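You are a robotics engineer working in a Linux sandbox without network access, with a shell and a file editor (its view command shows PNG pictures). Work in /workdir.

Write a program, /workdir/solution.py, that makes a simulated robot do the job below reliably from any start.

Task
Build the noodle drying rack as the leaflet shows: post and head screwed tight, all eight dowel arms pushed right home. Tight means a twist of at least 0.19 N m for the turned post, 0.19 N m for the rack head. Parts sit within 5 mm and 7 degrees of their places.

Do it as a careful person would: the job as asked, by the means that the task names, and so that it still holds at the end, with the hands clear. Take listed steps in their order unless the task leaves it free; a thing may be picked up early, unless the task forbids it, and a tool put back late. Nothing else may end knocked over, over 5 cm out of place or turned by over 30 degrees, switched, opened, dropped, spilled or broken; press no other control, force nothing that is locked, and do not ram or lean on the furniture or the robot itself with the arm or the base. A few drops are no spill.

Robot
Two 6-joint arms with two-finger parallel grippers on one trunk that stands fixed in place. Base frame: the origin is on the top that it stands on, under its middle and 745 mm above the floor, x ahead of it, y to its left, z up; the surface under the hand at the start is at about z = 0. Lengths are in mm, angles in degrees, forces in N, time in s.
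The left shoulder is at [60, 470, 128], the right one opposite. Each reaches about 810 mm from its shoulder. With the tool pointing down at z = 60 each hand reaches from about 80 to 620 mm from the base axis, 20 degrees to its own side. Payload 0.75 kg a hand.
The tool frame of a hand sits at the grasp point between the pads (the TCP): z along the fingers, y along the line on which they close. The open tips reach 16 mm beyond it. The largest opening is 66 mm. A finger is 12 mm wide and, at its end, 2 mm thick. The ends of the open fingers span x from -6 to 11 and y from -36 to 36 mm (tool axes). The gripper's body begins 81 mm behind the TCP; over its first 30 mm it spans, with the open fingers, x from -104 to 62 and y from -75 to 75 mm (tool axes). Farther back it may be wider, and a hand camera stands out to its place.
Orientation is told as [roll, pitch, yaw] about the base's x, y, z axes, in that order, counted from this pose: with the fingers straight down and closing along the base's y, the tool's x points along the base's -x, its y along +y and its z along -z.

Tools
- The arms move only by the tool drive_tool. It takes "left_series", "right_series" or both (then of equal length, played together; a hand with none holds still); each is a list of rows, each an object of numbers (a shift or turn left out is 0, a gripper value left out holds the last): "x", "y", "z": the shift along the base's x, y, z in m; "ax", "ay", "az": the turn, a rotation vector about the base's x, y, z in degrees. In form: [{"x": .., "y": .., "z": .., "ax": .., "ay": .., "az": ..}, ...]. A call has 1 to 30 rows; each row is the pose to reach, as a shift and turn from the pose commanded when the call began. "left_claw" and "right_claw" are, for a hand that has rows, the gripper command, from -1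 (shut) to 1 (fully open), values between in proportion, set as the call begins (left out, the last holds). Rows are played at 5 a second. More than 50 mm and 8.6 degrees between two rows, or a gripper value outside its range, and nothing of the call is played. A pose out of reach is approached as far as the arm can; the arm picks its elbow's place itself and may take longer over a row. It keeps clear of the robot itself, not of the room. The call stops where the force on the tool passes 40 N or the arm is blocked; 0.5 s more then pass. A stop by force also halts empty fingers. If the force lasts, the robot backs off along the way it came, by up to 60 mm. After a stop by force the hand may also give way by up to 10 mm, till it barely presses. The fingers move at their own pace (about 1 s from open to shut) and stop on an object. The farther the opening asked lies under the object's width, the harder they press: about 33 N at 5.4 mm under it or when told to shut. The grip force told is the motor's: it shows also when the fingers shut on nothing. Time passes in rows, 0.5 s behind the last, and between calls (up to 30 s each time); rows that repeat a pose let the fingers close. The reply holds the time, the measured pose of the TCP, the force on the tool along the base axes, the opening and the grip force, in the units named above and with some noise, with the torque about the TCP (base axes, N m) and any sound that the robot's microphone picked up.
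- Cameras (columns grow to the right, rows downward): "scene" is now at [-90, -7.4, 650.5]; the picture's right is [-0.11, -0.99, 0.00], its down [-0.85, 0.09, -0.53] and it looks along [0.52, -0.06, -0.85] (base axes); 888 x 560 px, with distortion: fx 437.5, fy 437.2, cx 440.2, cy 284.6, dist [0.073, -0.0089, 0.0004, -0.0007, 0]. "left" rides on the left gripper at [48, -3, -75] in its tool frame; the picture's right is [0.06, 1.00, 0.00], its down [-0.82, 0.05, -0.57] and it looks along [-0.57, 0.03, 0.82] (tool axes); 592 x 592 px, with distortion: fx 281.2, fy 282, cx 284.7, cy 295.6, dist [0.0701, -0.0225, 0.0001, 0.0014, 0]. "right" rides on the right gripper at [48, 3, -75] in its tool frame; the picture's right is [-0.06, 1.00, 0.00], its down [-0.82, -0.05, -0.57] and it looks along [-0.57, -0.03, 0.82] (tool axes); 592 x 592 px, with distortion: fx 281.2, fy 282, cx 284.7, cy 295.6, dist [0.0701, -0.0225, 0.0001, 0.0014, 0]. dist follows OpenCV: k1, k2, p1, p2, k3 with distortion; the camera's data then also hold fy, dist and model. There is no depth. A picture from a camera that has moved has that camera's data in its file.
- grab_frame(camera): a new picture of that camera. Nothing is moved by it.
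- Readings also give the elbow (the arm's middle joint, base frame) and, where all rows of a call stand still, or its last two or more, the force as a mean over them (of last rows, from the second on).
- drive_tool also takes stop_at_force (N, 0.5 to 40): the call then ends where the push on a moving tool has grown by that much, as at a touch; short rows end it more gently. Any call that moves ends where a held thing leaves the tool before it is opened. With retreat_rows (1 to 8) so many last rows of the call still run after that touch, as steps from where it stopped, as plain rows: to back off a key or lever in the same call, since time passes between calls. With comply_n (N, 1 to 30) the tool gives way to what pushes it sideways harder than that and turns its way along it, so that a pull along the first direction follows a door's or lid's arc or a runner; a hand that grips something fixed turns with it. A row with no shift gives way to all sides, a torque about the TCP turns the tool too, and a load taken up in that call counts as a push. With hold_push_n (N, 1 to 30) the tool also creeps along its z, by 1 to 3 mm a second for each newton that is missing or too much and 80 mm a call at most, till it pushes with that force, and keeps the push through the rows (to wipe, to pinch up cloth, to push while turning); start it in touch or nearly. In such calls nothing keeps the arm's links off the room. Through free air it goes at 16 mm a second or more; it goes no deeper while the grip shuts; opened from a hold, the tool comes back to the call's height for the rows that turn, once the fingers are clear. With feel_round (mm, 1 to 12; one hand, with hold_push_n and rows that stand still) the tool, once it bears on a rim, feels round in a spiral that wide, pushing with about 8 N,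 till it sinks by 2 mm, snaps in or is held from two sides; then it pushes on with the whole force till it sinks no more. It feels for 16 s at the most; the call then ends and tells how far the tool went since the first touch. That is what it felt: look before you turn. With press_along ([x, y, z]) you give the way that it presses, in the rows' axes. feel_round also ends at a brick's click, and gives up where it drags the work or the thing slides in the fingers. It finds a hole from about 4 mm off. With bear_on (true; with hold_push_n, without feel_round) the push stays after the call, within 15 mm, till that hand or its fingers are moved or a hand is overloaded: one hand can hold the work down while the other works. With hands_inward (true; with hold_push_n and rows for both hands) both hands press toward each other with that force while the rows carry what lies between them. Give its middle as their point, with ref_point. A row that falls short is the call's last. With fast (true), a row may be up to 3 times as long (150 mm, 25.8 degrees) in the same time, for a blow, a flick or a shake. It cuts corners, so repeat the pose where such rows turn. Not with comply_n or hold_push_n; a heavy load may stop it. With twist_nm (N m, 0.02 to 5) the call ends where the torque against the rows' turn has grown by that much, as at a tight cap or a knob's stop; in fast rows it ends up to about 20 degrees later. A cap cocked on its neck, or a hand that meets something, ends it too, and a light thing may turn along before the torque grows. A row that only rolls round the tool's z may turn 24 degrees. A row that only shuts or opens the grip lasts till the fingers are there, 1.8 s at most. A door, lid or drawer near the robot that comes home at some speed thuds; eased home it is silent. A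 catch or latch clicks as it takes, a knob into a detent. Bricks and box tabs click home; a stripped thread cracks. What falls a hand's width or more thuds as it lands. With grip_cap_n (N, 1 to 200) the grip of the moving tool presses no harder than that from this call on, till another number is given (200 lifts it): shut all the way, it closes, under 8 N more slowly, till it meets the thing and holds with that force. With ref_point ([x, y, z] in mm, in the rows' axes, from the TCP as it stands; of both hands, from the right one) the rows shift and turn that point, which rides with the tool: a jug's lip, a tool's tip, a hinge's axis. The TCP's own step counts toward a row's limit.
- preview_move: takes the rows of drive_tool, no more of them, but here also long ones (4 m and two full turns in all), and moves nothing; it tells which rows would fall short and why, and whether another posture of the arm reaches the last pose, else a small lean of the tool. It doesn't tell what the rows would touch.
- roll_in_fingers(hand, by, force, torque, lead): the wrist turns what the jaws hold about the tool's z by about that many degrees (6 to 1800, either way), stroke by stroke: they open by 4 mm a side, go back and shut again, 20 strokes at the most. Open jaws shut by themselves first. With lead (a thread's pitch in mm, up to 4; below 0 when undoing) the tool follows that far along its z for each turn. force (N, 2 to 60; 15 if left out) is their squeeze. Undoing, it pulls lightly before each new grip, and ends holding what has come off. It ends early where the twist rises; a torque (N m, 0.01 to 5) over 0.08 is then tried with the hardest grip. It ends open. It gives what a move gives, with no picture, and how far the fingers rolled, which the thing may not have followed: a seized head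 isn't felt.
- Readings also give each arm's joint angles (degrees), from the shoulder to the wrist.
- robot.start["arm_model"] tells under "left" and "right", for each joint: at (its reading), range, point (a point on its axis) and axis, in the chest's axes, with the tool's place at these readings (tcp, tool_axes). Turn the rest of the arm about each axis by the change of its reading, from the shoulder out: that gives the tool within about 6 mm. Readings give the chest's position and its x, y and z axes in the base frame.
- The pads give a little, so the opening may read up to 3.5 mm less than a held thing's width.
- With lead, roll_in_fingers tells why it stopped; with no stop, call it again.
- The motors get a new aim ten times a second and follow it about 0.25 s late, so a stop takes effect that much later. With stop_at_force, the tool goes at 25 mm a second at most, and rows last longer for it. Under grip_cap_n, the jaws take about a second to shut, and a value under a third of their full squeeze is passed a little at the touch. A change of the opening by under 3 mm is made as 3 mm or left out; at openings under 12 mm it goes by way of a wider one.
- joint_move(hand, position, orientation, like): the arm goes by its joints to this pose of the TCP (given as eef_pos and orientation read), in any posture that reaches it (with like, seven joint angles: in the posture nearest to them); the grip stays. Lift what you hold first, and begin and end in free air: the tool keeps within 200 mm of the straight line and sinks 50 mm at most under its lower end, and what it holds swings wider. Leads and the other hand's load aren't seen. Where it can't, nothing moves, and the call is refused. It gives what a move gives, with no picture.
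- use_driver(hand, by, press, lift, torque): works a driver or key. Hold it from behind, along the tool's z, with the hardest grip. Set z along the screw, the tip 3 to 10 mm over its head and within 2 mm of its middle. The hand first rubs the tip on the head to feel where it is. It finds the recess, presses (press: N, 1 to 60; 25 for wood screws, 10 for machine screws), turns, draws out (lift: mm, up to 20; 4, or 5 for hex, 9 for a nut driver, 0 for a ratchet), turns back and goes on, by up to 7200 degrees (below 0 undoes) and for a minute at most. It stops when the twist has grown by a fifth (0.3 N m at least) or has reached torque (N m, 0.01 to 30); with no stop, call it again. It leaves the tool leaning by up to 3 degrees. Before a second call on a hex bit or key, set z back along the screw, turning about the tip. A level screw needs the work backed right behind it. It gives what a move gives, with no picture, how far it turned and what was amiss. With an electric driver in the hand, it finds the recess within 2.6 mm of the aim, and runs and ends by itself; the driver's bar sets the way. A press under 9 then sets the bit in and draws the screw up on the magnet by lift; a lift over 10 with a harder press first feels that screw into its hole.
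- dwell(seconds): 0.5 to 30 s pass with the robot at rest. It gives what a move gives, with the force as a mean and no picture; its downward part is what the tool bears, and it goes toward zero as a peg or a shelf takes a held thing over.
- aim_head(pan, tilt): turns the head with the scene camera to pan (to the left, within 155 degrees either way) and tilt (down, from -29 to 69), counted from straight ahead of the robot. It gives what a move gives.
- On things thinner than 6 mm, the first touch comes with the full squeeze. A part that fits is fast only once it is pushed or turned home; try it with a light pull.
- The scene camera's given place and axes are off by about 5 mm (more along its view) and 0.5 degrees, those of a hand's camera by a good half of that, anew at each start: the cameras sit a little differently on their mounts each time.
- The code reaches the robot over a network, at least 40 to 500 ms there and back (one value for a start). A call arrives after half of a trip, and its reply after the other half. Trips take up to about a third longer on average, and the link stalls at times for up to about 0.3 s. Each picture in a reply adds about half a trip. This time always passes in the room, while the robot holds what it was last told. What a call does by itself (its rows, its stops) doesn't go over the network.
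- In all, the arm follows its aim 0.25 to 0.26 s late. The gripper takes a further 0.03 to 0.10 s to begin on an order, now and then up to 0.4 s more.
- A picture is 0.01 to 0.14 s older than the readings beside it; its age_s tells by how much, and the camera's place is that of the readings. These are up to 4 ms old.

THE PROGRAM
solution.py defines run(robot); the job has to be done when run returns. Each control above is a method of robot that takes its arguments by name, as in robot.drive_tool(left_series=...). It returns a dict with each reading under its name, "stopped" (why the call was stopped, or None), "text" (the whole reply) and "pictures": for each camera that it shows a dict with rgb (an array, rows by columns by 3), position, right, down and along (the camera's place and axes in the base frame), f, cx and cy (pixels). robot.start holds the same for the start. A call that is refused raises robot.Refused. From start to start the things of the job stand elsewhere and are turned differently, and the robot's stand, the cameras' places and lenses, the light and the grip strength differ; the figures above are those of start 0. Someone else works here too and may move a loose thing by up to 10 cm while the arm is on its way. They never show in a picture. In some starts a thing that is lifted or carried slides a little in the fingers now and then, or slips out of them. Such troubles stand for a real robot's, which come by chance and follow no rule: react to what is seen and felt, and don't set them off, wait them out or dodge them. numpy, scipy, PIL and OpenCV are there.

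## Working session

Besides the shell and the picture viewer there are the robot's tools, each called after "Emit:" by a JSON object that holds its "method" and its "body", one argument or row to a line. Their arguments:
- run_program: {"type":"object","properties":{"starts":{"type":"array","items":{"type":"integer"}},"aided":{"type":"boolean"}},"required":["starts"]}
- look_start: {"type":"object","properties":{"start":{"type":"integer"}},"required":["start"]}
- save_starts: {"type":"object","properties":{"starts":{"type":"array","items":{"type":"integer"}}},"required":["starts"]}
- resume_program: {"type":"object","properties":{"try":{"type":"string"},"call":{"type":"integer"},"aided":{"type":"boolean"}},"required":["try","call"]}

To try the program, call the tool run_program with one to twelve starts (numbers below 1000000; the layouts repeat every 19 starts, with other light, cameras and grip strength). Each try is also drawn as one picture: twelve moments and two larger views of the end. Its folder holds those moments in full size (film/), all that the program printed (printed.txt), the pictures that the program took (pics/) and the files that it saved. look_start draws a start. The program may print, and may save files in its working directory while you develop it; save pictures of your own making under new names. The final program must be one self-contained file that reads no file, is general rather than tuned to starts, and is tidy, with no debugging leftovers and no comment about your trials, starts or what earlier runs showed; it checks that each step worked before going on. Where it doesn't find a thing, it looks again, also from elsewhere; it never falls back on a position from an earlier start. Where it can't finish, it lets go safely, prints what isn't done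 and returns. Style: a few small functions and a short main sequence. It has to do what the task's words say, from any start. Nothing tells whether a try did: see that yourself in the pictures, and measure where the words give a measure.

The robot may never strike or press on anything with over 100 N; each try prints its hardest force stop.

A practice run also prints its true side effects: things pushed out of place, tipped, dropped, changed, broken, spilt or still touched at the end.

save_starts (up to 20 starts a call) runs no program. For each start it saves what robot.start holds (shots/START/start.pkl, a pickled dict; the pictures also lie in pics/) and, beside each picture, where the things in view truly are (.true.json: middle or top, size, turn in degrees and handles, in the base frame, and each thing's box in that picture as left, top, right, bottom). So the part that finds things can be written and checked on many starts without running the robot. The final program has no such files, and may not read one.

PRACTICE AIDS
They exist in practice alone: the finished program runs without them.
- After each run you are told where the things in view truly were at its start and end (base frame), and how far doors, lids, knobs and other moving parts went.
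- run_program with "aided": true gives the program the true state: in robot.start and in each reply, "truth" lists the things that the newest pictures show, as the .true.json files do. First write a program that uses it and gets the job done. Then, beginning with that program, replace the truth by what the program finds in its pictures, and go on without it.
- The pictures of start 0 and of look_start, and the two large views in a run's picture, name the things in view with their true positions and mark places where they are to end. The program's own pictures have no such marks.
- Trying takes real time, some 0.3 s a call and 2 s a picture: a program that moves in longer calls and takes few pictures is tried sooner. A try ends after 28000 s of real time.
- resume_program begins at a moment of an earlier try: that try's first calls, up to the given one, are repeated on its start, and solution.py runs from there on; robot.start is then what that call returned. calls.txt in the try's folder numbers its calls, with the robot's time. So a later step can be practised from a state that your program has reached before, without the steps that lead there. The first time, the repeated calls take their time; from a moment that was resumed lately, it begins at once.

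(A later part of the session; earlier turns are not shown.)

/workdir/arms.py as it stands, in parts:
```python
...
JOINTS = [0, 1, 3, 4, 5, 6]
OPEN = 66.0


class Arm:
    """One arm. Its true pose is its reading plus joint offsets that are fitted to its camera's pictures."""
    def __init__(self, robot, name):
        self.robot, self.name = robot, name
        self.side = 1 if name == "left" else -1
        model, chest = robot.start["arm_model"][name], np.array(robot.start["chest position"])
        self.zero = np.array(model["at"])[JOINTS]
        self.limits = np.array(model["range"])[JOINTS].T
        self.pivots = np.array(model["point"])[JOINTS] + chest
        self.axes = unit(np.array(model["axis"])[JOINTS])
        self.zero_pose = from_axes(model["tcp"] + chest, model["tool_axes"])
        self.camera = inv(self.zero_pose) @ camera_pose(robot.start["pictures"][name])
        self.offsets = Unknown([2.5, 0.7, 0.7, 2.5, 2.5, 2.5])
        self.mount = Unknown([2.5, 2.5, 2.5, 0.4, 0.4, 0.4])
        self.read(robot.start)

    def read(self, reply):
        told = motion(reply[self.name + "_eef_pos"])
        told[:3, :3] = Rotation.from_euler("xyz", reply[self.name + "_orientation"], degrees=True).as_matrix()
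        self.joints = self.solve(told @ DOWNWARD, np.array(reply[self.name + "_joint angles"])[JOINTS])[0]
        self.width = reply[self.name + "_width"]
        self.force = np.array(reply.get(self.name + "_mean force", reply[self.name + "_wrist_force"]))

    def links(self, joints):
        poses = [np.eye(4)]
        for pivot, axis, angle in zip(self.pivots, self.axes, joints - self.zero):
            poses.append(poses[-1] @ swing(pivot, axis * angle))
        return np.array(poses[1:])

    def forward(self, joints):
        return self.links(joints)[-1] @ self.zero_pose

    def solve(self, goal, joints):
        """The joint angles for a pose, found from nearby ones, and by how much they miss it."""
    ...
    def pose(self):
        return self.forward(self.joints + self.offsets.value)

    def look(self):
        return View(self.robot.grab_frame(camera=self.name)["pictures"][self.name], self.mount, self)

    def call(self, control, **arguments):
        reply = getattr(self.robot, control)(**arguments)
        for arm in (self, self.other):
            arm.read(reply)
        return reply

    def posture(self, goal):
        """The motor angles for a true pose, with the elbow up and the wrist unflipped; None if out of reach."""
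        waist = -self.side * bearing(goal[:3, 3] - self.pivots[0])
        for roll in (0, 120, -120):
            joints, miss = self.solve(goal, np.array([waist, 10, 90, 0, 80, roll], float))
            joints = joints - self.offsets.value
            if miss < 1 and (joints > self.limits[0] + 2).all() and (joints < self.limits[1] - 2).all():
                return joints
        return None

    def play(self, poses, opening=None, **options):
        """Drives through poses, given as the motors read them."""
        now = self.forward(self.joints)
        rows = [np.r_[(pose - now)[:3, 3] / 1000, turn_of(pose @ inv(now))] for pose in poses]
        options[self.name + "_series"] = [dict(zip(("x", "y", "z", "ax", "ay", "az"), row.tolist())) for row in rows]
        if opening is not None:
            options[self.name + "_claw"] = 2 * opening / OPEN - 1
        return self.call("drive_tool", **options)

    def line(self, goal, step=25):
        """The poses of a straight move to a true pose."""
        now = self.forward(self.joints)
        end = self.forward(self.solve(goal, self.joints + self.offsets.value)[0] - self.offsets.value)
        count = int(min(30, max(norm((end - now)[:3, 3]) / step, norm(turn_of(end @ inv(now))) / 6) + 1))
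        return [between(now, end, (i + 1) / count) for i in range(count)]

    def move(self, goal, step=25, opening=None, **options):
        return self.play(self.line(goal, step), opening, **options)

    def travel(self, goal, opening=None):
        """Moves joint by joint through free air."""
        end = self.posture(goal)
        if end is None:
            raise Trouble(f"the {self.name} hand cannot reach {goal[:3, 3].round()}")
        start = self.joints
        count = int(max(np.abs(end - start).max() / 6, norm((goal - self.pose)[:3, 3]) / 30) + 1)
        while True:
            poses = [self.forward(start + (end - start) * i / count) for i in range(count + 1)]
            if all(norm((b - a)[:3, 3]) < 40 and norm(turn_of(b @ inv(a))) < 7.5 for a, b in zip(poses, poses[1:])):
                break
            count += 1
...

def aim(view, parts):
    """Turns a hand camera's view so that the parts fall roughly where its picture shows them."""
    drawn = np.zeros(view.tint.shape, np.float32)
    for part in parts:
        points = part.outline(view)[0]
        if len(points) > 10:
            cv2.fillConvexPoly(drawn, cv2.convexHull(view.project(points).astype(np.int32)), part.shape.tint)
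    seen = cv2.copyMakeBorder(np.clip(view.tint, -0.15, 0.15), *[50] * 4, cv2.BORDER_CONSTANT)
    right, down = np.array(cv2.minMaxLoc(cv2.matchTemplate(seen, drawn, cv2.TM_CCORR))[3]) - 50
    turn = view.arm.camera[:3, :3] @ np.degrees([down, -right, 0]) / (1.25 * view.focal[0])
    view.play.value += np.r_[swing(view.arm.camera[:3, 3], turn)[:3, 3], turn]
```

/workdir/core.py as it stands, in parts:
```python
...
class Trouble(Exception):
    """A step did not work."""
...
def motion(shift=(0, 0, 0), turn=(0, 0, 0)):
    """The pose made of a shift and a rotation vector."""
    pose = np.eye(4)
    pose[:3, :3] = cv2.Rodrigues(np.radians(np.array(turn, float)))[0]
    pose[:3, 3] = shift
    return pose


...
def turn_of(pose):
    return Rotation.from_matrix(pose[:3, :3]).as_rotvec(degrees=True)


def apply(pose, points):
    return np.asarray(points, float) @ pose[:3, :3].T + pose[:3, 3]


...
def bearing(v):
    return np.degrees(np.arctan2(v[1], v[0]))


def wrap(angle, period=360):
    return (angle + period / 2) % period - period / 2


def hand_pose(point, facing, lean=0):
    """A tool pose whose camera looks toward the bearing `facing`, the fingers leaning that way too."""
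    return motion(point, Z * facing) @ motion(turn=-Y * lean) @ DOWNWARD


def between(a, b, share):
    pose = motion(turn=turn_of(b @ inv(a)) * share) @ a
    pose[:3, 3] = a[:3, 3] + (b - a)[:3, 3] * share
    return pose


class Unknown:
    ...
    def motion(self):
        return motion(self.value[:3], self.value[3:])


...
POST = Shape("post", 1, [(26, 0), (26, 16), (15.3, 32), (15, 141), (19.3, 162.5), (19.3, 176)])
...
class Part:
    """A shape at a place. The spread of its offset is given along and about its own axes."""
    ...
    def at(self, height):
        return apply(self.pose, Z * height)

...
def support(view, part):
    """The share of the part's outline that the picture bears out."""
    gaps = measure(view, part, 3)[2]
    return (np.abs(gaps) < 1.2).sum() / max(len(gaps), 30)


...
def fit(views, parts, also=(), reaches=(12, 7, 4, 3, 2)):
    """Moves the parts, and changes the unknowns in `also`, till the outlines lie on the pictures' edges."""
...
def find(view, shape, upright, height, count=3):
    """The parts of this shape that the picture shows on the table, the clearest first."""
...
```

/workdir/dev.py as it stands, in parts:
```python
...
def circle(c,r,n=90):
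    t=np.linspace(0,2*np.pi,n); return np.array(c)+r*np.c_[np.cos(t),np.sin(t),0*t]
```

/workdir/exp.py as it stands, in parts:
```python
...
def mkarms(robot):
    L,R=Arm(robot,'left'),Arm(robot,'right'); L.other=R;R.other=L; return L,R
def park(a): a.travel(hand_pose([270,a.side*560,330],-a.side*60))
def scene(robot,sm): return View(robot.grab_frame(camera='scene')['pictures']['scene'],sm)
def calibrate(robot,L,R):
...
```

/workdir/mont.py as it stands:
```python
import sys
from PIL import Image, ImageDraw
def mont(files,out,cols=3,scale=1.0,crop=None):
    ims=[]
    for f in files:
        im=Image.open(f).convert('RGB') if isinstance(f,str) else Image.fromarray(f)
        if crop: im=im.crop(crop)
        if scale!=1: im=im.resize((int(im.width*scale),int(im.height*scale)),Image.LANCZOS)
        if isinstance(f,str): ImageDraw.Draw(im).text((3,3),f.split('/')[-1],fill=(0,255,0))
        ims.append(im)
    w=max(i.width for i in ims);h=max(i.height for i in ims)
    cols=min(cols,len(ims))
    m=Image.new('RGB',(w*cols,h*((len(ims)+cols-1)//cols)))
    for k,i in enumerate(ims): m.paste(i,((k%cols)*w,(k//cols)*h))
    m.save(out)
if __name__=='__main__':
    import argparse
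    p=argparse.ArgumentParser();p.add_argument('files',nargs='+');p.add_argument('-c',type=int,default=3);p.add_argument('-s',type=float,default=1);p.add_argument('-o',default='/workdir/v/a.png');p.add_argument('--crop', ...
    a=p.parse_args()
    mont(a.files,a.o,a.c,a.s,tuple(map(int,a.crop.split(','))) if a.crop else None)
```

Emit:
{"method": "run_program", "body": {
  "starts": [0]
}}

```text
start 0: the program ran to its end; ended at 137 s after 76 calls; force stops 0; side effects: none; picture: runs/005_start0/film.png
truly, at the start (base frame, mm): noodle rack foot middle [260.0, 13.0, 20.0], turned 165.0 degrees; dowel arm middle [190.0, 326.0, 20.0], turned 6.0 degrees; dowel arm middle [195.0, 283.0, 20.0], turned 6.0 degrees; dowel arm middle [200.0, 241.0, 20.0], turned 6.0 degrees; dowel arm middle [205.0, 196.0, 20.0], turned 6.0 degrees; dowel arm middle [168.0, -180.0, 20.0], turned 1.0 degrees; dowel arm middle [169.0, -223.0, 20.0], turned 1.0 degrees; dowel arm middle [170.0, -266.0, 20.0], turned 1.0 degrees; dowel arm middle [171.0, -309.0, 20.0], turned 1.0 degrees; turned post middle [453.0, 318.0, 23.0], turned 85.0 degrees; rack head middle [327.0, -314.0, 28.0], turned -118.0 degrees; rack leaflet middle [524.0, -404.0, 133.0], turned -90.0 degrees; dowel rest middle [170.0, -246.0, 10.0], turned -89.0 degrees; dowel rest middle [198.0, 261.0, 10.0], turned -84.0 degrees
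truly, at the end (base frame, mm): noodle rack foot middle [260.0, 13.0, 20.0], turned 165.0 degrees; dowel arm middle [190.0, 326.0, 20.0], turned 6.0 degrees; dowel arm middle [195.0, 283.0, 20.0], turned 6.0 degrees; dowel arm middle [200.0, 241.0, 20.0], turned 6.0 degrees; dowel arm middle [205.0, 196.0, 20.0], turned 6.0 degrees; dowel arm middle [168.0, -180.0, 20.0], turned 1.0 degrees; dowel arm middle [169.0, -223.0, 20.0], turned 1.0 degrees; dowel arm middle [170.0, -266.0, 20.0], turned 1.0 degrees; dowel arm middle [171.0, -309.0, 20.0], turned 1.0 degrees; turned post middle [453.0, 318.0, 23.0], turned 85.0 degrees; rack head middle [327.0, -314.0, 28.0], turned -118.0 degrees; dowel rest middle [198.0, 261.0, 10.0], turned -84.0 degrees; rack leaflet middle [524.0, -404.0, 133.0], turned -90.0 degrees; fine semolina bag middle [565.0, 520.0, 85.0], turned -80.0 degrees
.3  0.2  1.8 -0.1 -0.4  0.1] [-9.   8.2 -4.5]
[0, -2, 0] [-0.3 -0.3 -0.9  0.2  0.2  0.1] [-10.2   9.9  -5.7]
[0, 0, -2] [ 0.  -1.1 -0.3  0.   0.   0.1] [ 4.4 -3.6  4.5]
[0, 0, -2] [-0.4 -0.5 -1.8  0.2  0.2  0.1] [ 6.2 -6.5  4.6]
[0, 0, -2] [ 0.3 -0.8 -3.7  0.2  0.1 -0.5] [ 8.3 -8.   3.1]
[0, 0, -2] [ 0.3 -0.6 -3.7  0.3  0.1 -0.3] [ 4.4 -4.8 -1.4]
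time_s: 120.7
left_eef_pos: [419.7, 133.6, 17.9]
left_orientation: [-3.5, -0.4, -89.0]
left_wrist_force: [-5.0, 4.7, -1.6]
left_torque: [-0.24, -0.23, 0.06]
left_width: 0.0
left_grip_force: 23.0
left_joint angles: [42.0, 36.1, 0.0, 77.0, 2.8, 69.2, -48.2]
left_elbow: [226.9, 319.2, 335.0]
right_eef_pos: [267.4, -555.8, 329.0]
right_orientation: [0.9, -2.5, 62.2]
right_wrist_force: [-0.8, 0.6, -0.9]
right_torque: [-0.01, -0.06, -0.02]
right_width: 66.0
right_grip_force: 0.0
right_joint angles: [-24.7, -21.7, 0.0, 92.4, 2.7, 110.1, -86.0]
right_elbow: [9.0, -447.0, 428.9]
left joints allow a turn about the tool's z of: [120.0, -220.0]
chest position: [0.1, -0.1, 128.1]
chest axes: [[1.0, 0.0, 0.0], [0.0, 1.0, 0.0], [0.0, 0.0, 1.0]]
head pan, tilt: [-6.1, 58.3]
stopped in row 2 (left hand): the force on the tool changed by as much as was asked; the commanded pose now lies on the row's line, as far along as the tool got [418.7 121.9  17.6]
[418.7 121.8  17.6] [-1.   1.1  2. ] None
[418.7 121.8  17.6] [-3.9  4.3  6.8] None
[418.7 121.8  17.6] [-0.5  1.2 12.8] None
[418.7 121.9  17.5] [-1.2  2.2 17.1] None
[418.7 121.9  17.6] [-5.1  5.1 19.7] None
[418.7 121.9  17.5] [-8.9  8.7 22.5] None
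[ -3.1   1.2 -30.4   1.1   1.3  -0.3]
time_s: 135.6
left_eef_pos: [422.0, 130.7, 17.5]
left_orientation: [-2.5, -1.1, -89.1]
left_wrist_force: [-2.4, 3.1, 16.3]
left_mean force: [-1.6, 2.22, 15.69]
left_torque: [0.49, 0.23, -0.06]
left_width: 0.0
left_grip_force: 23.4
left_joint angles: [42.2, 35.9, 0.0, 77.4, 2.6, 67.8, -48.0]
left_elbow: [226.0, 319.1, 336.1]
right_eef_pos: [267.4, -555.8, 329.0]
right_orientation: [1.0, -2.5, 62.2]
right_wrist_force: [-0.2, 0.0, 0.2]
right_mean force: [-0.43, 0.3, -0.29]
right_torque: [0.0, -0.01, 0.02]
right_width: 66.0
right_grip_force: 0.1
right_joint angles: [-24.7, -21.7, 0.0, 92.4, 2.6, 110.2, -86.0]
right_elbow: [9.0, -447.0, 428.9]
left joints allow a turn about the tool's z of: [120.0, -220.0]
chest position: [0.1, -0.1, 128.1]
chest axes: [[1.0, 0.0, 0.0002], [0.0, 1.0, 0.0001], [-0.0002, -0.0001, 1.0]]
head pan, tilt: [-6.1, 58.3] [420.8 118.8  17.4]
[ -1.7   0.6 -24.9   1.2   1.2  -0. ]
```

```bash
cd /workdir; head -46 runs/005_start0/printed.txt | cut -c1-160
```

```text
left [ 2.1  0.  -0.1 -2.9 -2.   2.5] [ 0.7  3.   3.6 -0.3 -0.2 -0.2]
right [ 0.5  0.2 -0.3 -1.8 -0.7  1.9] [ 0.7 -0.4 -0.8 -0.1  0.3  0.2]
[-3.  -4.9 -0.8 -0.1  0.1  0.6] [array([262.8,  12.4,  10.2]), array([ 329. , -316. ,   27.6]), array([457.1, 311.4,  22.7])]
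[[-0.5  0.4  0.1  0.   0.2 -0. ]
 [ 0.2  0.   0.5  0.   0.  -0.1]
 [-1.1 -0.5 -0.1  0.  -0.1 -0. ]
 [ 0.5 -0.3 -0.1  0.2 -0.1  0.1]
 [ 0.2  0.5 -0.1 -0.1 -0.  -0. ]
 [-0.2 -0.1 -0.2  0.   0.   0. ]
 [-0.2  0.1 -0.2 -0.  -0.  -0. ]
 [ 0.2  0.2  0.5 -0.1 -0.1 -0. ]
 [ 0.2 -0.2 -0.3 -0.1  0.   0. ]
 [ 0.1  0.2  0.2  0.   0.  -0. ]]
travel [-3.6  1.1 -4.6  0.7  0.1 -0.4]
 again [ 1.9 -0.2 -0.7  0.1 -0.1  0.4] [-4.1  3.9 -0.6]
 again [ 2.  -0.3 -0.8  0.  -0.2  0.4] [ 1.8 -2.2  2.2]
 again [ 1.  -0.6 -1.7 -0.1  0.1 -0.1] [ 6.1 -5.2  4.2]
 again [ 0.6 -0.8 -2.  -0.1  0.1 -0.1] [ 7.3 -6.6  2.8]
 again [ 0.2 -0.5 -2.1  0.2  0.2 -0. ] [ 5.1 -5.   0.3]
[2, 0, 0] [-3.1  1.  -1.5  0.5  0.5 -0. ] [ 2.4 -2.5 -1.6]
[2, 0, 0] [-1.4 -0.5  1.9  0.   0.  -0. ] [-6.5  5.3 -4.5]
[2, 0, 0] [-0.4  0.3  2.1 -0.1  0.  -0. ] [-1.8  2.1 -1.1]
[2, 0, 0] [ 1.5 -0.7  2.1 -0.4 -0.5 -0.1] [ 5.2 -5.   5. ]
[0, 2, 0] [ 1.1 -1.1 -4.4  0.2 -0.2 -0.1] [ 4.5 -4.6  0.8]
[0, 2, 0] [-0.2  0.7 -4.5  0.6  0.3 -0.1] [-1.9  0.9 -4.8]
[0, 2, 0] [ 0.3  0.  -0.7  0.2  0.2  0.2] [ 9.9 -8.7  2.7]
[0, 2, 0] [ 0.4  0.  -0.5  0.2  0.2  0.2] [ 8.  -6.9  0.3]
[0, 0, 2] [ 0.4  0.1 -0.8  0.1  0.1  0.2] [ 1.3 -0.6 -5. ]
[0, 0, 2] [ 0.4  0.1 -0.4 -0.   0.1 -0.1] [ 3.4 -4.4 -4.1]
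[0, 0, 2] [ 1.2  0.5  2.8 -0.3 -0.5 -0.1] [ 12.4 -11.    4.6]
[0, 0, 2] [-0.2  0.4  0.1 -0.2 -0.3 -0.2] [ 14.8 -12.9   6.1]
[-2, 0, 0] [-0.9  0.8  0.5  0.2  0.2 -0.1] [-0.4  0.5 -5.9]
[-2, 0, 0] [-1.1  0.2  0.7  0.   0.1  0.3] [ 5.  -4.3 -0.5]
[-2, 0, 0] [-0.7 -0.3  1.  -0.1 -0.1  0.3] [ 0.9 -0.9 -2.2]
[-2, 0, 0] [-0.7 -0.6  1.  -0.1  0.  -0.1] [ 2.7 -2.7 -0.3]
[0, -2, 0] [-0.   1.1  2.7 -0.3 -0.2 -0.2] [-6.5  6.4 -5. ]
[0, -2, 0] [ 0.6  0.4  3.4 -0.5 -0.5  0.2] [-9.8  8.6 -6. ]
[0, -2, 0] [ 0.3  0.2  1.8 -0.1 -0.4  0.1] [-9.   8.2 -4.5]
[0, -2, 0] [-0.3 -0.3 -0.9  0.2  0.2  0.1] [-10.2   9.9  -5.7]
[0, 0, -2] [ 0.  -1.1 -0.3  0.   0.   0.1] [ 4.4 -3.6  4.5]
[0, 0, -2] [-0.4 -0.5 -1.8  0.2  0.2  0.1] [ 6.2 -6.5  4.6]
[0, 0, -2] [ 0.3 -0.8 -3.7  0.2  0.1 -0.5] [ 8.3 -8.   3.1]
[0, 0, -2] [ 0.3 -0.6 -3.7  0.3  0.1 -0.3] [ 4.4 -4.8 -1.4]
time_s: 120.7
left_eef_pos: [419.7, 133.6, 17.9]
left_orientation: [-3.5, -0.4, -89.0]
```

```bash
cd /workdir; cat > solution.py <<'EOF'
import sys; sys.path.insert(0,'/workdir')
from exp import *
def run(robot):
    L,R=mkarms(robot); park(R); a=L; log=[]
    g=hand_pose([300,130,240],-90,10); q0=a.posture(g); T=a.forward(q0)
    e=Rotation.from_matrix((T@DOWNWARD)[:3,:3]).as_euler('xyz',degrees=True)
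    a.call('joint_move',hand='left',position=T[:3,3].tolist(),orientation=e.tolist())
    cmd=[q0.copy()]
    def go(qs,tag):
        now=a.forward(cmd[0]); rows=[np.r_[(a.forward(q)-now)[:3,3]/1000,turn_of(a.forward(q)@inv(now))] for q in qs]
        r=a.call('drive_tool',left_series=[dict(zip(("x", "y", "z", "ax", "ay", "az"), row.tolist())) for row in rows]); cmd[0]=qs[-1]
        lk=a.links(a.joints); ax=np.einsum("nij,nj->ni",lk[:,:3,:3],a.axes); pv=np.einsum("nij,nj->ni",lk[:,:3,:3],a.pivots)+lk[:,:3,3]
        tau=-(np.cross(ax,(a.pose[:3,3]-pv)/1000)@a.force+ax@r['left_torque'])
        log.append((tag,qs[-1]-q0,a.joints-q0,tau,r['time_s']))
    go([q0],'ramp')
    for k in list(range(1,25))+list(range(24,-25,-1))+list(range(-24,1)): go([q0+0.1*k],'ramp')
    for i in range(5): go([q0],'hold')
    rng=np.random.default_rng(0)
    for i in range(6):
        go([q0+rng.normal(0,1.2,6)],'x'); go([q0-1,q0-2,q0-2,q0-1.5,q0-1,q0-.5,q0],'appr')
    for i in range(6):
        go([q0+rng.normal(0,1.2,6)],'x'); go([q0+s for s in(1.2,1.2,-1,-1,.8,.8,-.6,-.6,.45,.45,-.3,-.3,.15,0)],'dith')
    for i in range(6):
        go([q0+rng.normal(0,1.2,6)],'x'); go([q0+s*(-1)**i for i,s in enumerate(np.linspace(1.5,0,14))],'dith2')
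    pickle.dump(log,open('log.pkl','wb'))
EOF
cat > plot.py <<'EOF'
import numpy as np, cv2
def plot(series,W=560,H=300,title=''):
    im=np.full((H,W,3),255,np.uint8); allx=np.concatenate([s[0] for s in series]); ally=np.concatenate([s[1] for s in series])
    x0,x1,y0,y1=allx.min(),allx.max()+1e-9,ally.min(),ally.max()+1e-9
    f=lambda x,y:(int(45+(x-x0)/(x1-x0)*(W-55)),int(H-20-(y-y0)/(y1-y0)*(H-35)))
    for y in np.linspace(y0,y1,5): cv2.line(im,f(x0,y),f(x1,y),(225,225,225)); cv2.putText(im,'%.2f'%y,(0,f(x0,y)[1]),0,.4,(0,0,0))
    for x in np.linspace(x0,x1,5): cv2.putText(im,'%.1f'%x,(f(x,y0)[0]-15,H-4),0,.4,(0,0,0))
    for s,c in zip(series,[(255,0,0),(0,0,255),(0,150,0),(0,0,0),(200,0,200),(0,170,170)]*9):
        P=[f(x,y) for x,y in zip(*s)]; cv2.polylines(im,[np.array(P)],False,c,1,cv2.LINE_AA)
        for p in P: cv2.circle(im,p,2,c,-1)
    cv2.putText(im,title,(60,14),0,.5,(0,0,0)); return im
EOF
```

```text
(no output)
```

Emit:
{"method": "run_program", "body": {
  "starts": [0]
}}

```text
start 0: the program crashed; ended at 139 s after 132 calls; force stops 0; side effects: none; picture: runs/006_start0/film.png
truly, at the start (base frame, mm): noodle rack foot middle [260.0, 13.0, 20.0], turned 165.0 degrees; dowel arm middle [190.0, 326.0, 20.0], turned 6.0 degrees; dowel arm middle [195.0, 283.0, 20.0], turned 6.0 degrees; dowel arm middle [200.0, 241.0, 20.0], turned 6.0 degrees; dowel arm middle [205.0, 196.0, 20.0], turned 6.0 degrees; dowel arm middle [168.0, -180.0, 20.0], turned 1.0 degrees; dowel arm middle [169.0, -223.0, 20.0], turned 1.0 degrees; dowel arm middle [170.0, -266.0, 20.0], turned 1.0 degrees; dowel arm middle [171.0, -309.0, 20.0], turned 1.0 degrees; turned post middle [453.0, 318.0, 23.0], turned 85.0 degrees;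 rack head middle [327.0, -314.0, 28.0], turned -118.0 degrees; rack leaflet middle [524.0, -404.0, 133.0], turned -90.0 degrees; dowel rest middle [170.0, -246.0, 10.0], turned -89.0 degrees; dowel rest middle [198.0, 261.0, 10.0], turned -84.0 degrees
truly, at the end (base frame, mm): noodle rack foot middle [260.0, 13.0, 20.0], turned 165.0 degrees; dowel arm middle [190.0, 326.0, 20.0], turned 6.0 degrees; dowel arm middle [195.0, 283.0, 20.0], turned 6.0 degrees; dowel arm middle [200.0, 241.0, 20.0], turned 6.0 degrees; dowel arm middle [205.0, 196.0, 20.0], turned 6.0 degrees; dowel arm middle [168.0, -180.0, 20.0], turned 1.0 degrees; dowel arm middle [169.0, -223.0, 20.0], turned 1.0 degrees; dowel arm middle [170.0, -266.0, 20.0], turned 1.0 degrees; dowel arm middle [171.0, -309.0, 20.0], turned 1.0 degrees; turned post middle [453.0, 318.0, 23.0], turned 85.0 degrees; rack head middle [327.0, -314.0, 28.0], turned -118.0 degrees; dowel rest middle [198.0, 261.0, 10.0], turned -84.0 degrees; rack leaflet middle [524.0, -404.0, 133.0], turned -90.0 degrees; dowel rest middle [170.0, -246.0, 10.0], turned -89.0 degrees
Traceback (most recent call last):
  File "solution.py", line 24, in run
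    go([q0+rng.normal(0,1.2,6)],'x'); go([q0+s*(-1)**i for i,s in enumerate(np.linspace(1.5,0,14))],'dith2')
                                      ~~^^^^^^^^^^^^^^^^^^^^^^^^^^^^^^^^^^^^^^^^^^^^^^^^^^^^^^^^^^^^^^^^^^^^
  File "solution.py", line 11, in go
    r=a.call('drive_tool',left_series=[dict(zip(("x", "y", "z", "ax", "ay", "az"), row.tolist())) for row in rows]); cmd[0]=qs[-1]
  File "/workdir/arms.py", line 64, in call
    reply = getattr(self.robot, control)(**arguments)
Refused: row 2 steps farther than a row can; nothing moved
```

```bash
cd /workdir; python3 - <<'EOF'
import pickle,glob,numpy as np
from plot import plot
from mont import mont
np.set_printoptions(suppress=True,precision=2,linewidth=200)
log=pickle.load(open(sorted(glob.glob('runs/*/log.pkl'))[-1],'rb'))
r=[l for l in log if l[0] in('ramp','hold')]; C,Q,T=[np.array([l[k] for l in r]) for k in(1,2,3)]
mont([plot([(C[:,j],Q[:,j])],title=f'q{j}') for j in range(6)]+[plot([((C-Q)[:,j],T[:,j])],title=f'tau{j}') for j in range(3)],'v/a.png',3)
for t in('appr','dith','dith2'):
    print(t); print(np.array([l[2] for l in log if l[0]==t]))
EOF
```

```text
Traceback (most recent call last):
  File "<stdin>", line 6, in <module>
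KeyError: 0
```

View /workdir/v/a.png

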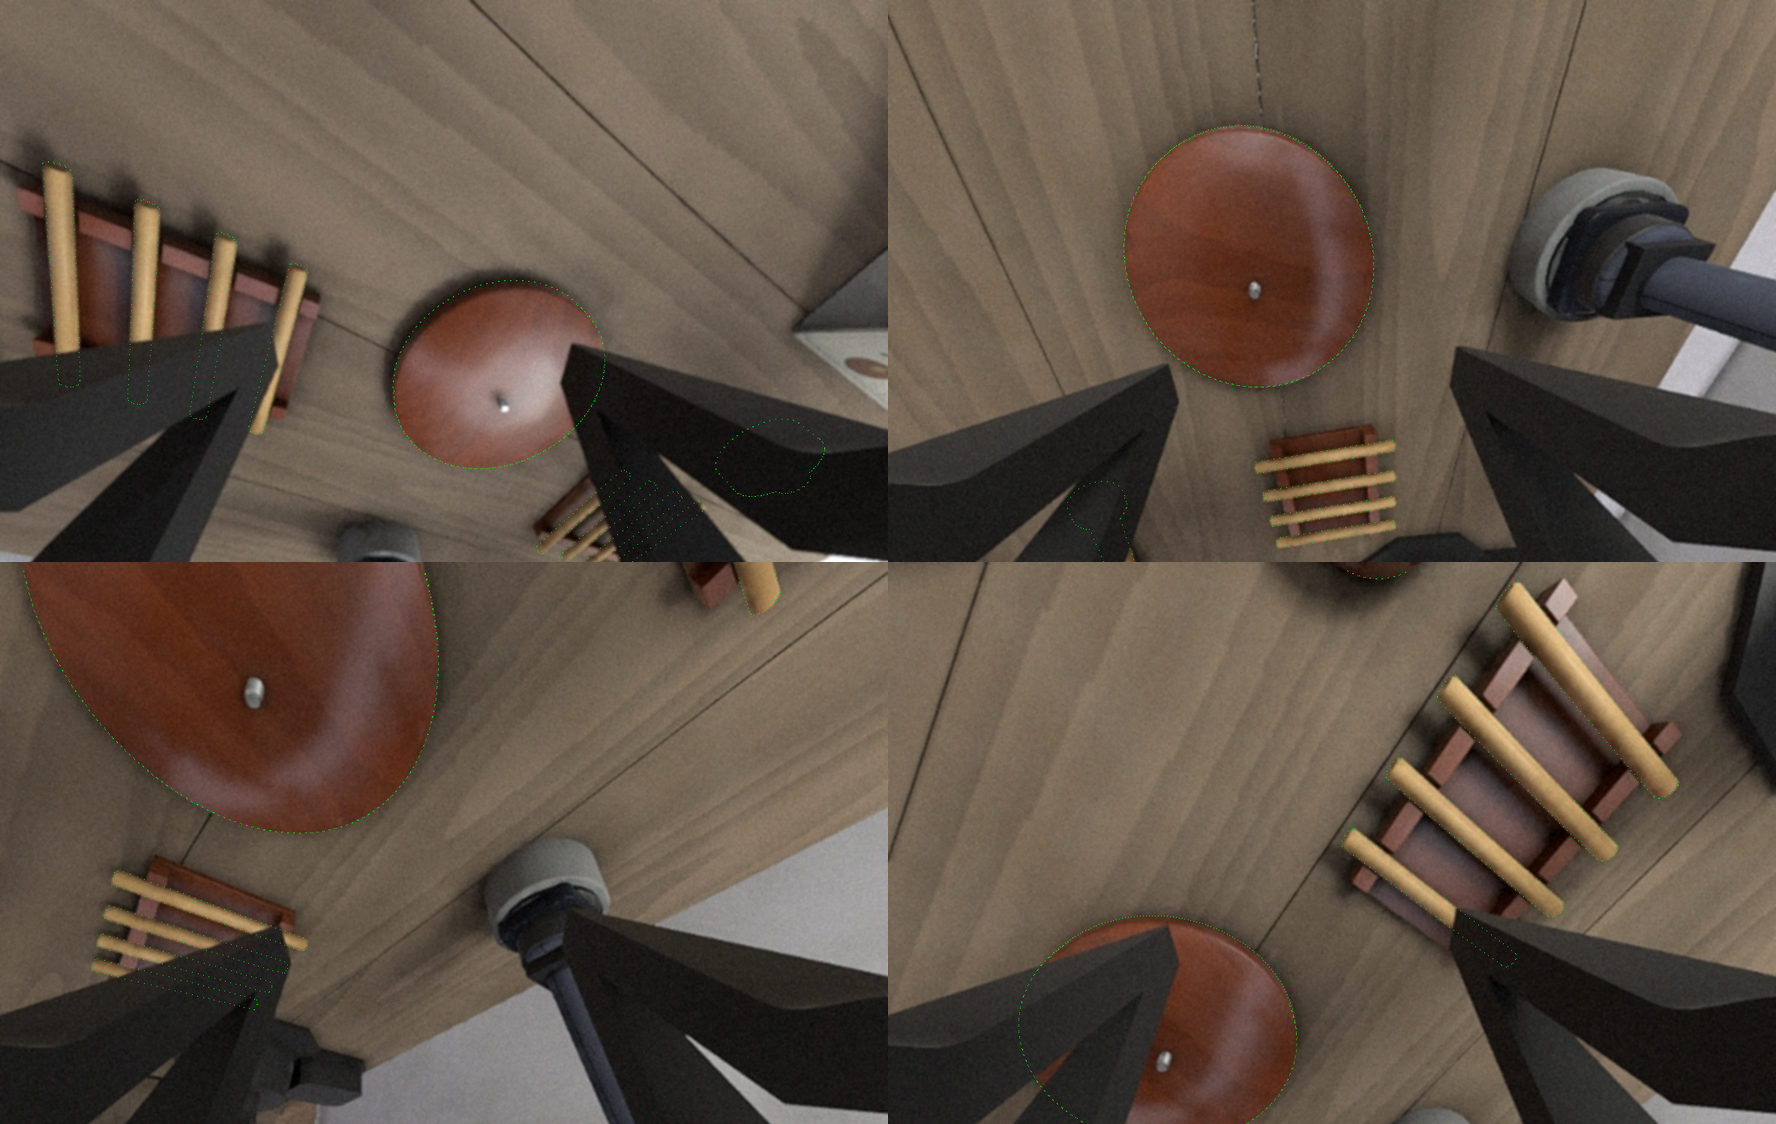

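```bash
cd /workdir; sed -i 's/np.linspace(1.5,0,14)/np.linspace(1.0,0,14)/; s/log.pkl/fr.pkl/' solution.py; sed -i "s/        log.append((tag,qs\[-1\]-q0,a.joints-q0,tau,r\['time_s'\]))/&; pickle.dump(log,open('fr.pkl','wb'))/" solution.py
cat > pfr.py <<'EOF'
import pickle,glob,numpy as np
from plot import plot
from mont import mont
np.set_printoptions(suppress=True,precision=2,linewidth=200)
log=pickle.load(open(sorted(glob.glob('runs/*/fr.pkl'))[-1],'rb'))
r=[l for l in log if l[0] in('ramp','hold')]; C,Q,T=[np.array([l[k] for l in r]) for k in(1,2,3)]
mont([plot([(C[:,j],Q[:,j])],title=f'q{j}') for j in range(6)]+[plot([((C-Q)[:,j],T[:,j])],title=f'tau{j}') for j in range(3)],'v/a.png',3)
for t in('appr','dith','dith2'):
    print(t); print(np.array([l[2] for l in log if l[0]==t]))
EOF
```

```text
(no output)
```

Emit:
{"method": "run_program", "body": {
  "starts": [0]
}}

```text
start 0: the program ran to its end; ended at 165 s after 142 calls; force stops 0; side effects: none; picture: runs/007_start0/film.png
truly, at the start (base frame, mm): noodle rack foot middle [260.0, 13.0, 20.0], turned 165.0 degrees; dowel arm middle [190.0, 326.0, 20.0], turned 6.0 degrees; dowel arm middle [195.0, 283.0, 20.0], turned 6.0 degrees; dowel arm middle [200.0, 241.0, 20.0], turned 6.0 degrees; dowel arm middle [205.0, 196.0, 20.0], turned 6.0 degrees; dowel arm middle [168.0, -180.0, 20.0], turned 1.0 degrees; dowel arm middle [169.0, -223.0, 20.0], turned 1.0 degrees; dowel arm middle [170.0, -266.0, 20.0], turned 1.0 degrees; dowel arm middle [171.0, -309.0, 20.0], turned 1.0 degrees; turned post middle [453.0, 318.0, 23.0], turned 85.0 degrees; rack head middle [327.0, -314.0, 28.0], turned -118.0 degrees; rack leaflet middle [524.0, -404.0, 133.0], turned -90.0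 degrees; dowel rest middle [170.0, -246.0, 10.0], turned -89.0 degrees; dowel rest middle [198.0, 261.0, 10.0], turned -84.0 degrees
truly, at the end (base frame, mm): noodle rack foot middle [260.0, 13.0, 20.0], turned 165.0 degrees; dowel arm middle [190.0, 326.0, 20.0], turned 6.0 degrees; dowel arm middle [195.0, 283.0, 20.0], turned 6.0 degrees; dowel arm middle [200.0, 241.0, 20.0], turned 6.0 degrees; dowel arm middle [205.0, 196.0, 20.0], turned 6.0 degrees; dowel arm middle [168.0, -180.0, 20.0], turned 1.0 degrees; dowel arm middle [169.0, -223.0, 20.0], turned 1.0 degrees; dowel arm middle [170.0, -266.0, 20.0], turned 1.0 degrees; dowel arm middle [171.0, -309.0, 20.0], turned 1.0 degrees; turned post middle [453.0, 318.0, 23.0], turned 85.0 degrees; rack head middle [327.0, -314.0, 28.0], turned -118.0 degrees; dowel rest middle [198.0, 261.0, 10.0], turned -84.0 degrees; rack leaflet middle [524.0, -404.0, 133.0], turned -90.0 degrees
```

```bash
cd /workdir; python3 pfr.py
```

```text
appr
[[-0.08  0.07  0.39 -0.2  -0.49 -0.11]
 [-0.19  0.14  0.12 -0.1  -0.08 -0.21]
 [-0.28  0.14  0.19 -0.19 -0.35 -0.19]
 [-0.21  0.32 -0.09 -0.11 -0.19 -0.22]
 [-0.09  0.24  0.05 -0.07 -0.22  0.09]
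 [-0.11  0.13  0.21 -0.22 -0.51 -0.13]]
dith
[[ 0.09  0.87  0.84 -0.18 -0.07  0.13]
 [ 0.06  0.89  0.43 -0.14  0.09  0.24]
 [-0.09  1.    0.19 -0.05  0.29  0.1 ]
 [-0.02  0.63  0.58 -0.08 -0.    0.06]
 [-0.08  0.72  0.78 -0.05 -0.14 -0.03]
 [-0.09  0.69  0.59  0.02  0.14 -0.02]]
dith2
[[ 0.01  0.7   0.69 -0.05 -0.14 -0.22]
 [ 0.04  0.78  0.61 -0.02  0.12 -0.19]
 [-0.02  0.79  0.48 -0.12  0.04 -0.13]
 [ 0.02  1.18  0.54  0.06  0.23  0.24]
 [-0.06  0.75  0.21  0.12  0.03 -0.07]
 [ 0.03  0.71  0.6   0.13 -0.18 -0.02]]
```

View /workdir/v/a.png

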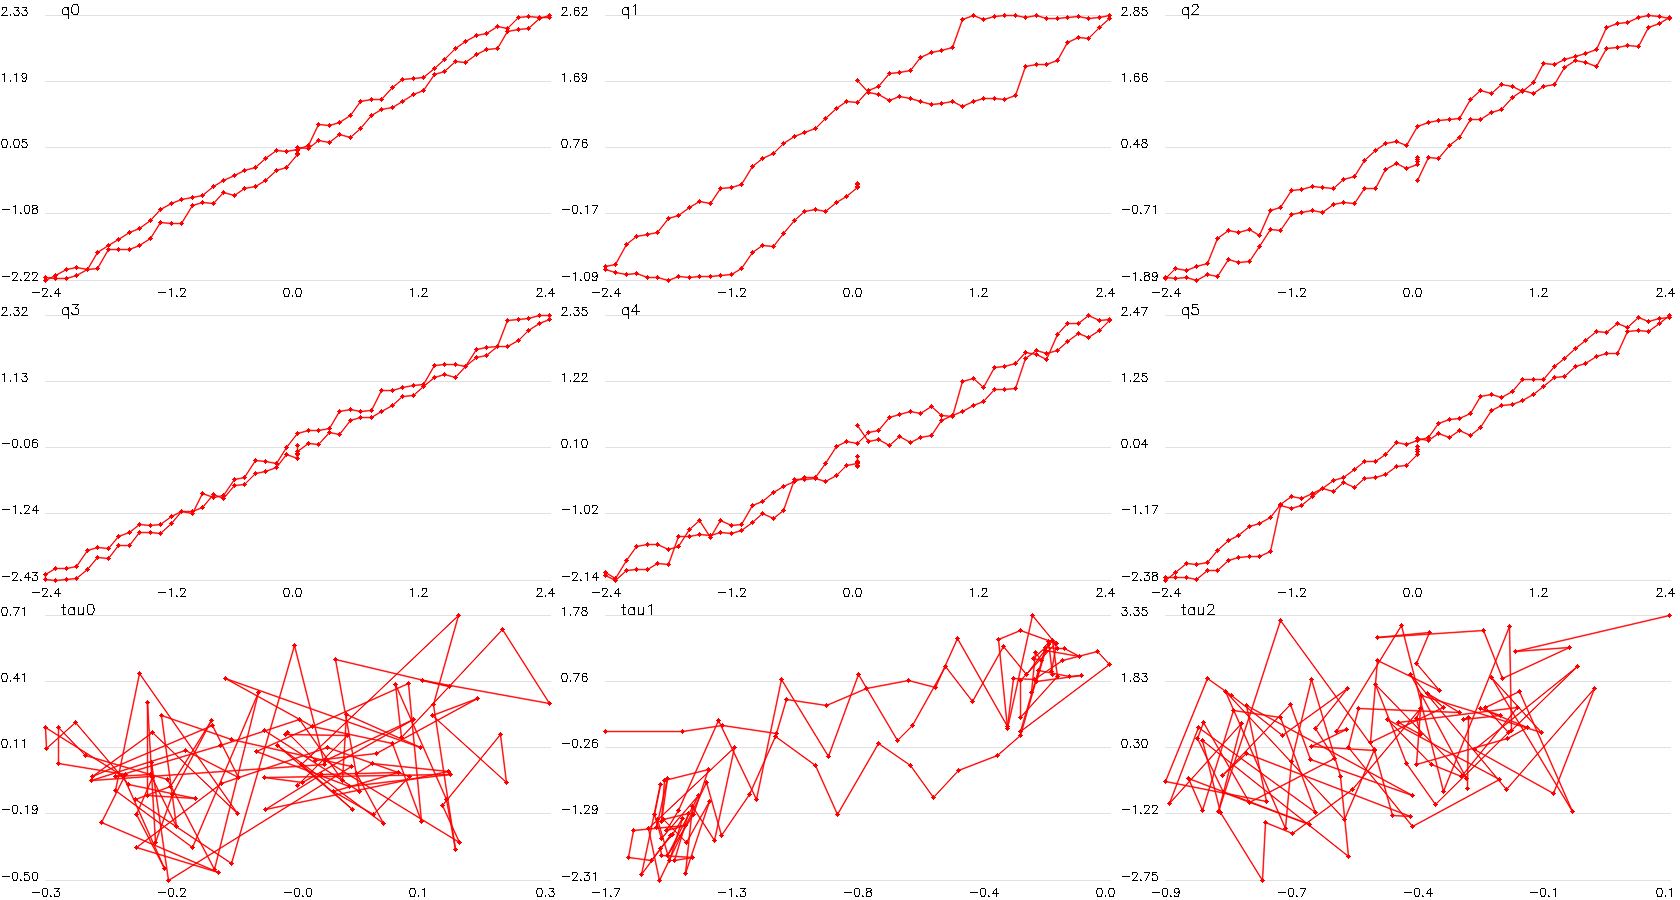

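```bash
cd /workdir; python3 - <<'EOF'
s=open('arms.py').read()
i=s.index("    def posture(self"); j=s.index("def aim(view")
s=s[:i]+'''    def posture(self, goal):
        """The motor angles for a true pose, with the elbow up and the wrist unflipped; None if out of reach."""
        wrist = apply(goal, -Z * WRIST) - self.pivots[0]
        for forearm, roll in ((0, 0), (0, 120), (0, -120), (90, -60), (-90, 60), (90, 120), (-90, -120)):
            joints, miss = self.solve(goal, np.array([-self.side * bearing(wrist), 10, 90, forearm, 70, roll]))
            joints = joints - self.offsets.value
            if miss < 1 and joints[4] > 15 and (np.abs(joints - self.limits) > 1).all():
                return joints
        return None

    def play(self, path, opening=None, **options):
        """Drives through motor angles, leading each joint by its friction wherever it reverses."""
        now, before, rows = self.forward(self.joints), self.sense, []
        for last, joints in zip([self.joints, *path], path):
            self.sense = np.clip(self.sense + (joints - last) / 0.15, -1, 1)
            pose = self.forward(joints + FRICTION * (self.sense - before))
            row = np.r_[(pose - now)[:3, 3] / 1000, turn_of(pose @ inv(now))]
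            rows.append(dict(zip(("x", "y", "z", "ax", "ay", "az"), row.tolist())))
        options[self.name + "_series"] = rows
        if opening is not None:
            options[self.name + "_claw"] = 2 * opening / OPEN - 1
        return self.call("drive_tool", **options)

    def hold(self, rows, opening=None, **options):
        return self.play([self.joints] * rows, opening, **options)

    def move(self, goal, step=20, opening=None, **options):
        """Moves in a straight line to a true pose."""
        now, path = self.pose, [self.joints]
        count = int(min(30, max(norm((goal - now)[:3, 3]) / step, norm(turn_of(goal @ inv(now))) / 6) + 1))
        for i in range(count):
            joints = self.solve(between(now, goal, (i + 1) / count), path[-1] + self.offsets.value)[0]
            path.append(joints - self.offsets.value)
        return self.play(path[1:], opening, **options)

    def settle(self, goal, within=2.0, point=(0, 0, 0), tries=6):
        """Moves to a true pose and corrects until the tool's `point` is that near to its place."""
        for i in range(tries):
            miss = norm(apply(goal, point) - apply(self.pose, point))
            if miss < within and norm(turn_of(goal @ inv(self.pose))) < 1.5:
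                break
            self.move(goal if miss > 5 else between(self.pose, goal, 0.8))
        print('  settle',self.name,i,(apply(self.pose, point)-apply(goal, point)).round(1))

    def travel(self, goal, opening=None):
        """Moves joint by joint through free air."""
        end = self.posture(goal)
        if end is None:
            raise Trouble(f"the {self.name} hand cannot reach {goal[:3, 3].round()}")
        count = int(np.abs(end - self.joints).max() / 6 + 1)
        while True:
            path = np.linspace(self.joints, end, count + 1)
            poses = [self.forward(joints) for joints in path]
            if all(norm((b - a)[:3, 3]) < 32 and norm(turn_of(b @ inv(a))) < 6.5 for a, b in zip(poses, poses[1:])):
                break
            count += 1
        for chunk in np.array_split(path[1:], count // 24 + 1):
            self.play(chunk, opening)


'''+s[j:]
s=s.replace("OPEN = 66.0\n","OPEN = 66.0\nWRIST = 200.0\nFRICTION = np.array([0.1, 0.55, 0.18, 0.05, 0.1, 0.1])\n").replace("        self.read(robot.start)\n","        self.sense = np.zeros(6)\n        self.read(robot.start)\n")
open('arms.py','w').write(s)
EOF
cat >> exp.py <<'EOF'
def up(T,h): return motion(Z*h)@T
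def say(a,r,tag=''):
    extra=[l for l in r['text'].split('\n') if not l.startswith(('left','right','time_s','chest','head pan'))]
    print(tag,'t',r['time_s'],'p',a.pose[:3,3],'z',(a.pose[:3,2]*57.3)[:2],'F',a.force,'T',r[a.name+'_torque'],'w',a.width,r[a.name+'_grip_force'],'roll',round(a.joints[5]),extra)
def tru(r,name):
    for t in r.get('truth',[]):
        if name in t['name']: print('   truth',{k:v for k,v in t.items() if k not in('size',)})
def inhand(a,shape,T,spread=(3,3,5,4,4,.01)):
    v=a.look(); p=Part(shape,T,spread); fit([v],[p]); return p,v
EOF
cat > solution.py <<'EOF'
import sys; sys.path.insert(0,'/workdir')
from exp import *
def run(robot):
    L,R=mkarms(robot); sm,parts=calibrate(robot,L,R)
    foot,head,post=parts[:3]
    a=L; face=bearing(post.axis)+180
    g=hand_pose(post.at(115)+2*Z,face,25); print(a.posture(g))
    a.travel(up(g,200)); a.move(up(g,80)); v=a.look(); post=find(v,POST,0,23,1)[0]; print(post.middle,post.axis,post.support)
    g=hand_pose(post.at(115)+2*Z,bearing(post.axis)+180,25)
    a.settle(up(g,25),3); a.settle(g,3); r=a.hold(1,0); say(a,r,'grip'); a.look()
    held=inv(a.pose)@post.pose
    a.settle(up(a.pose,130),10); p,v=inhand(a,POST,a.pose@held); print(p.offset.value,support(v,p)); held=inv(v.tool)@p.pose
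    best=[]
    for az in range(0,360,15):
        T=motion([400,220,0],Z*az)@inv(held); q=a.posture(T)
        if q is not None and a.posture(up(T,80)) is not None: print(az,bearing(T[:3,2]),q); best.append((abs(wrap(bearing(T[:3,2])+75)),T))
    T=min(best,key=lambda b:b[0])[1]
    a.travel(up(T,80)); p,v=inhand(a,POST,a.pose@held); print(p.offset.value,support(v,p))
    a.settle(up(T,12),3); r=a.move(up(T,-15),stop_at_force=6); say(a,r,'down'); a.look()
    r=a.hold(1,66); say(a,r,'open'); tru(r,'post')
    a.move(motion(-a.pose[:3,2]*70+Z*20)@a.pose); a.move(up(a.pose,120)); 
    a.travel(hand_pose([400,260,270],-90)); v=a.look(); r=a.hold(1); tru(r,'post'); scene(robot,sm)
EOF
```

```text
(no output)
```

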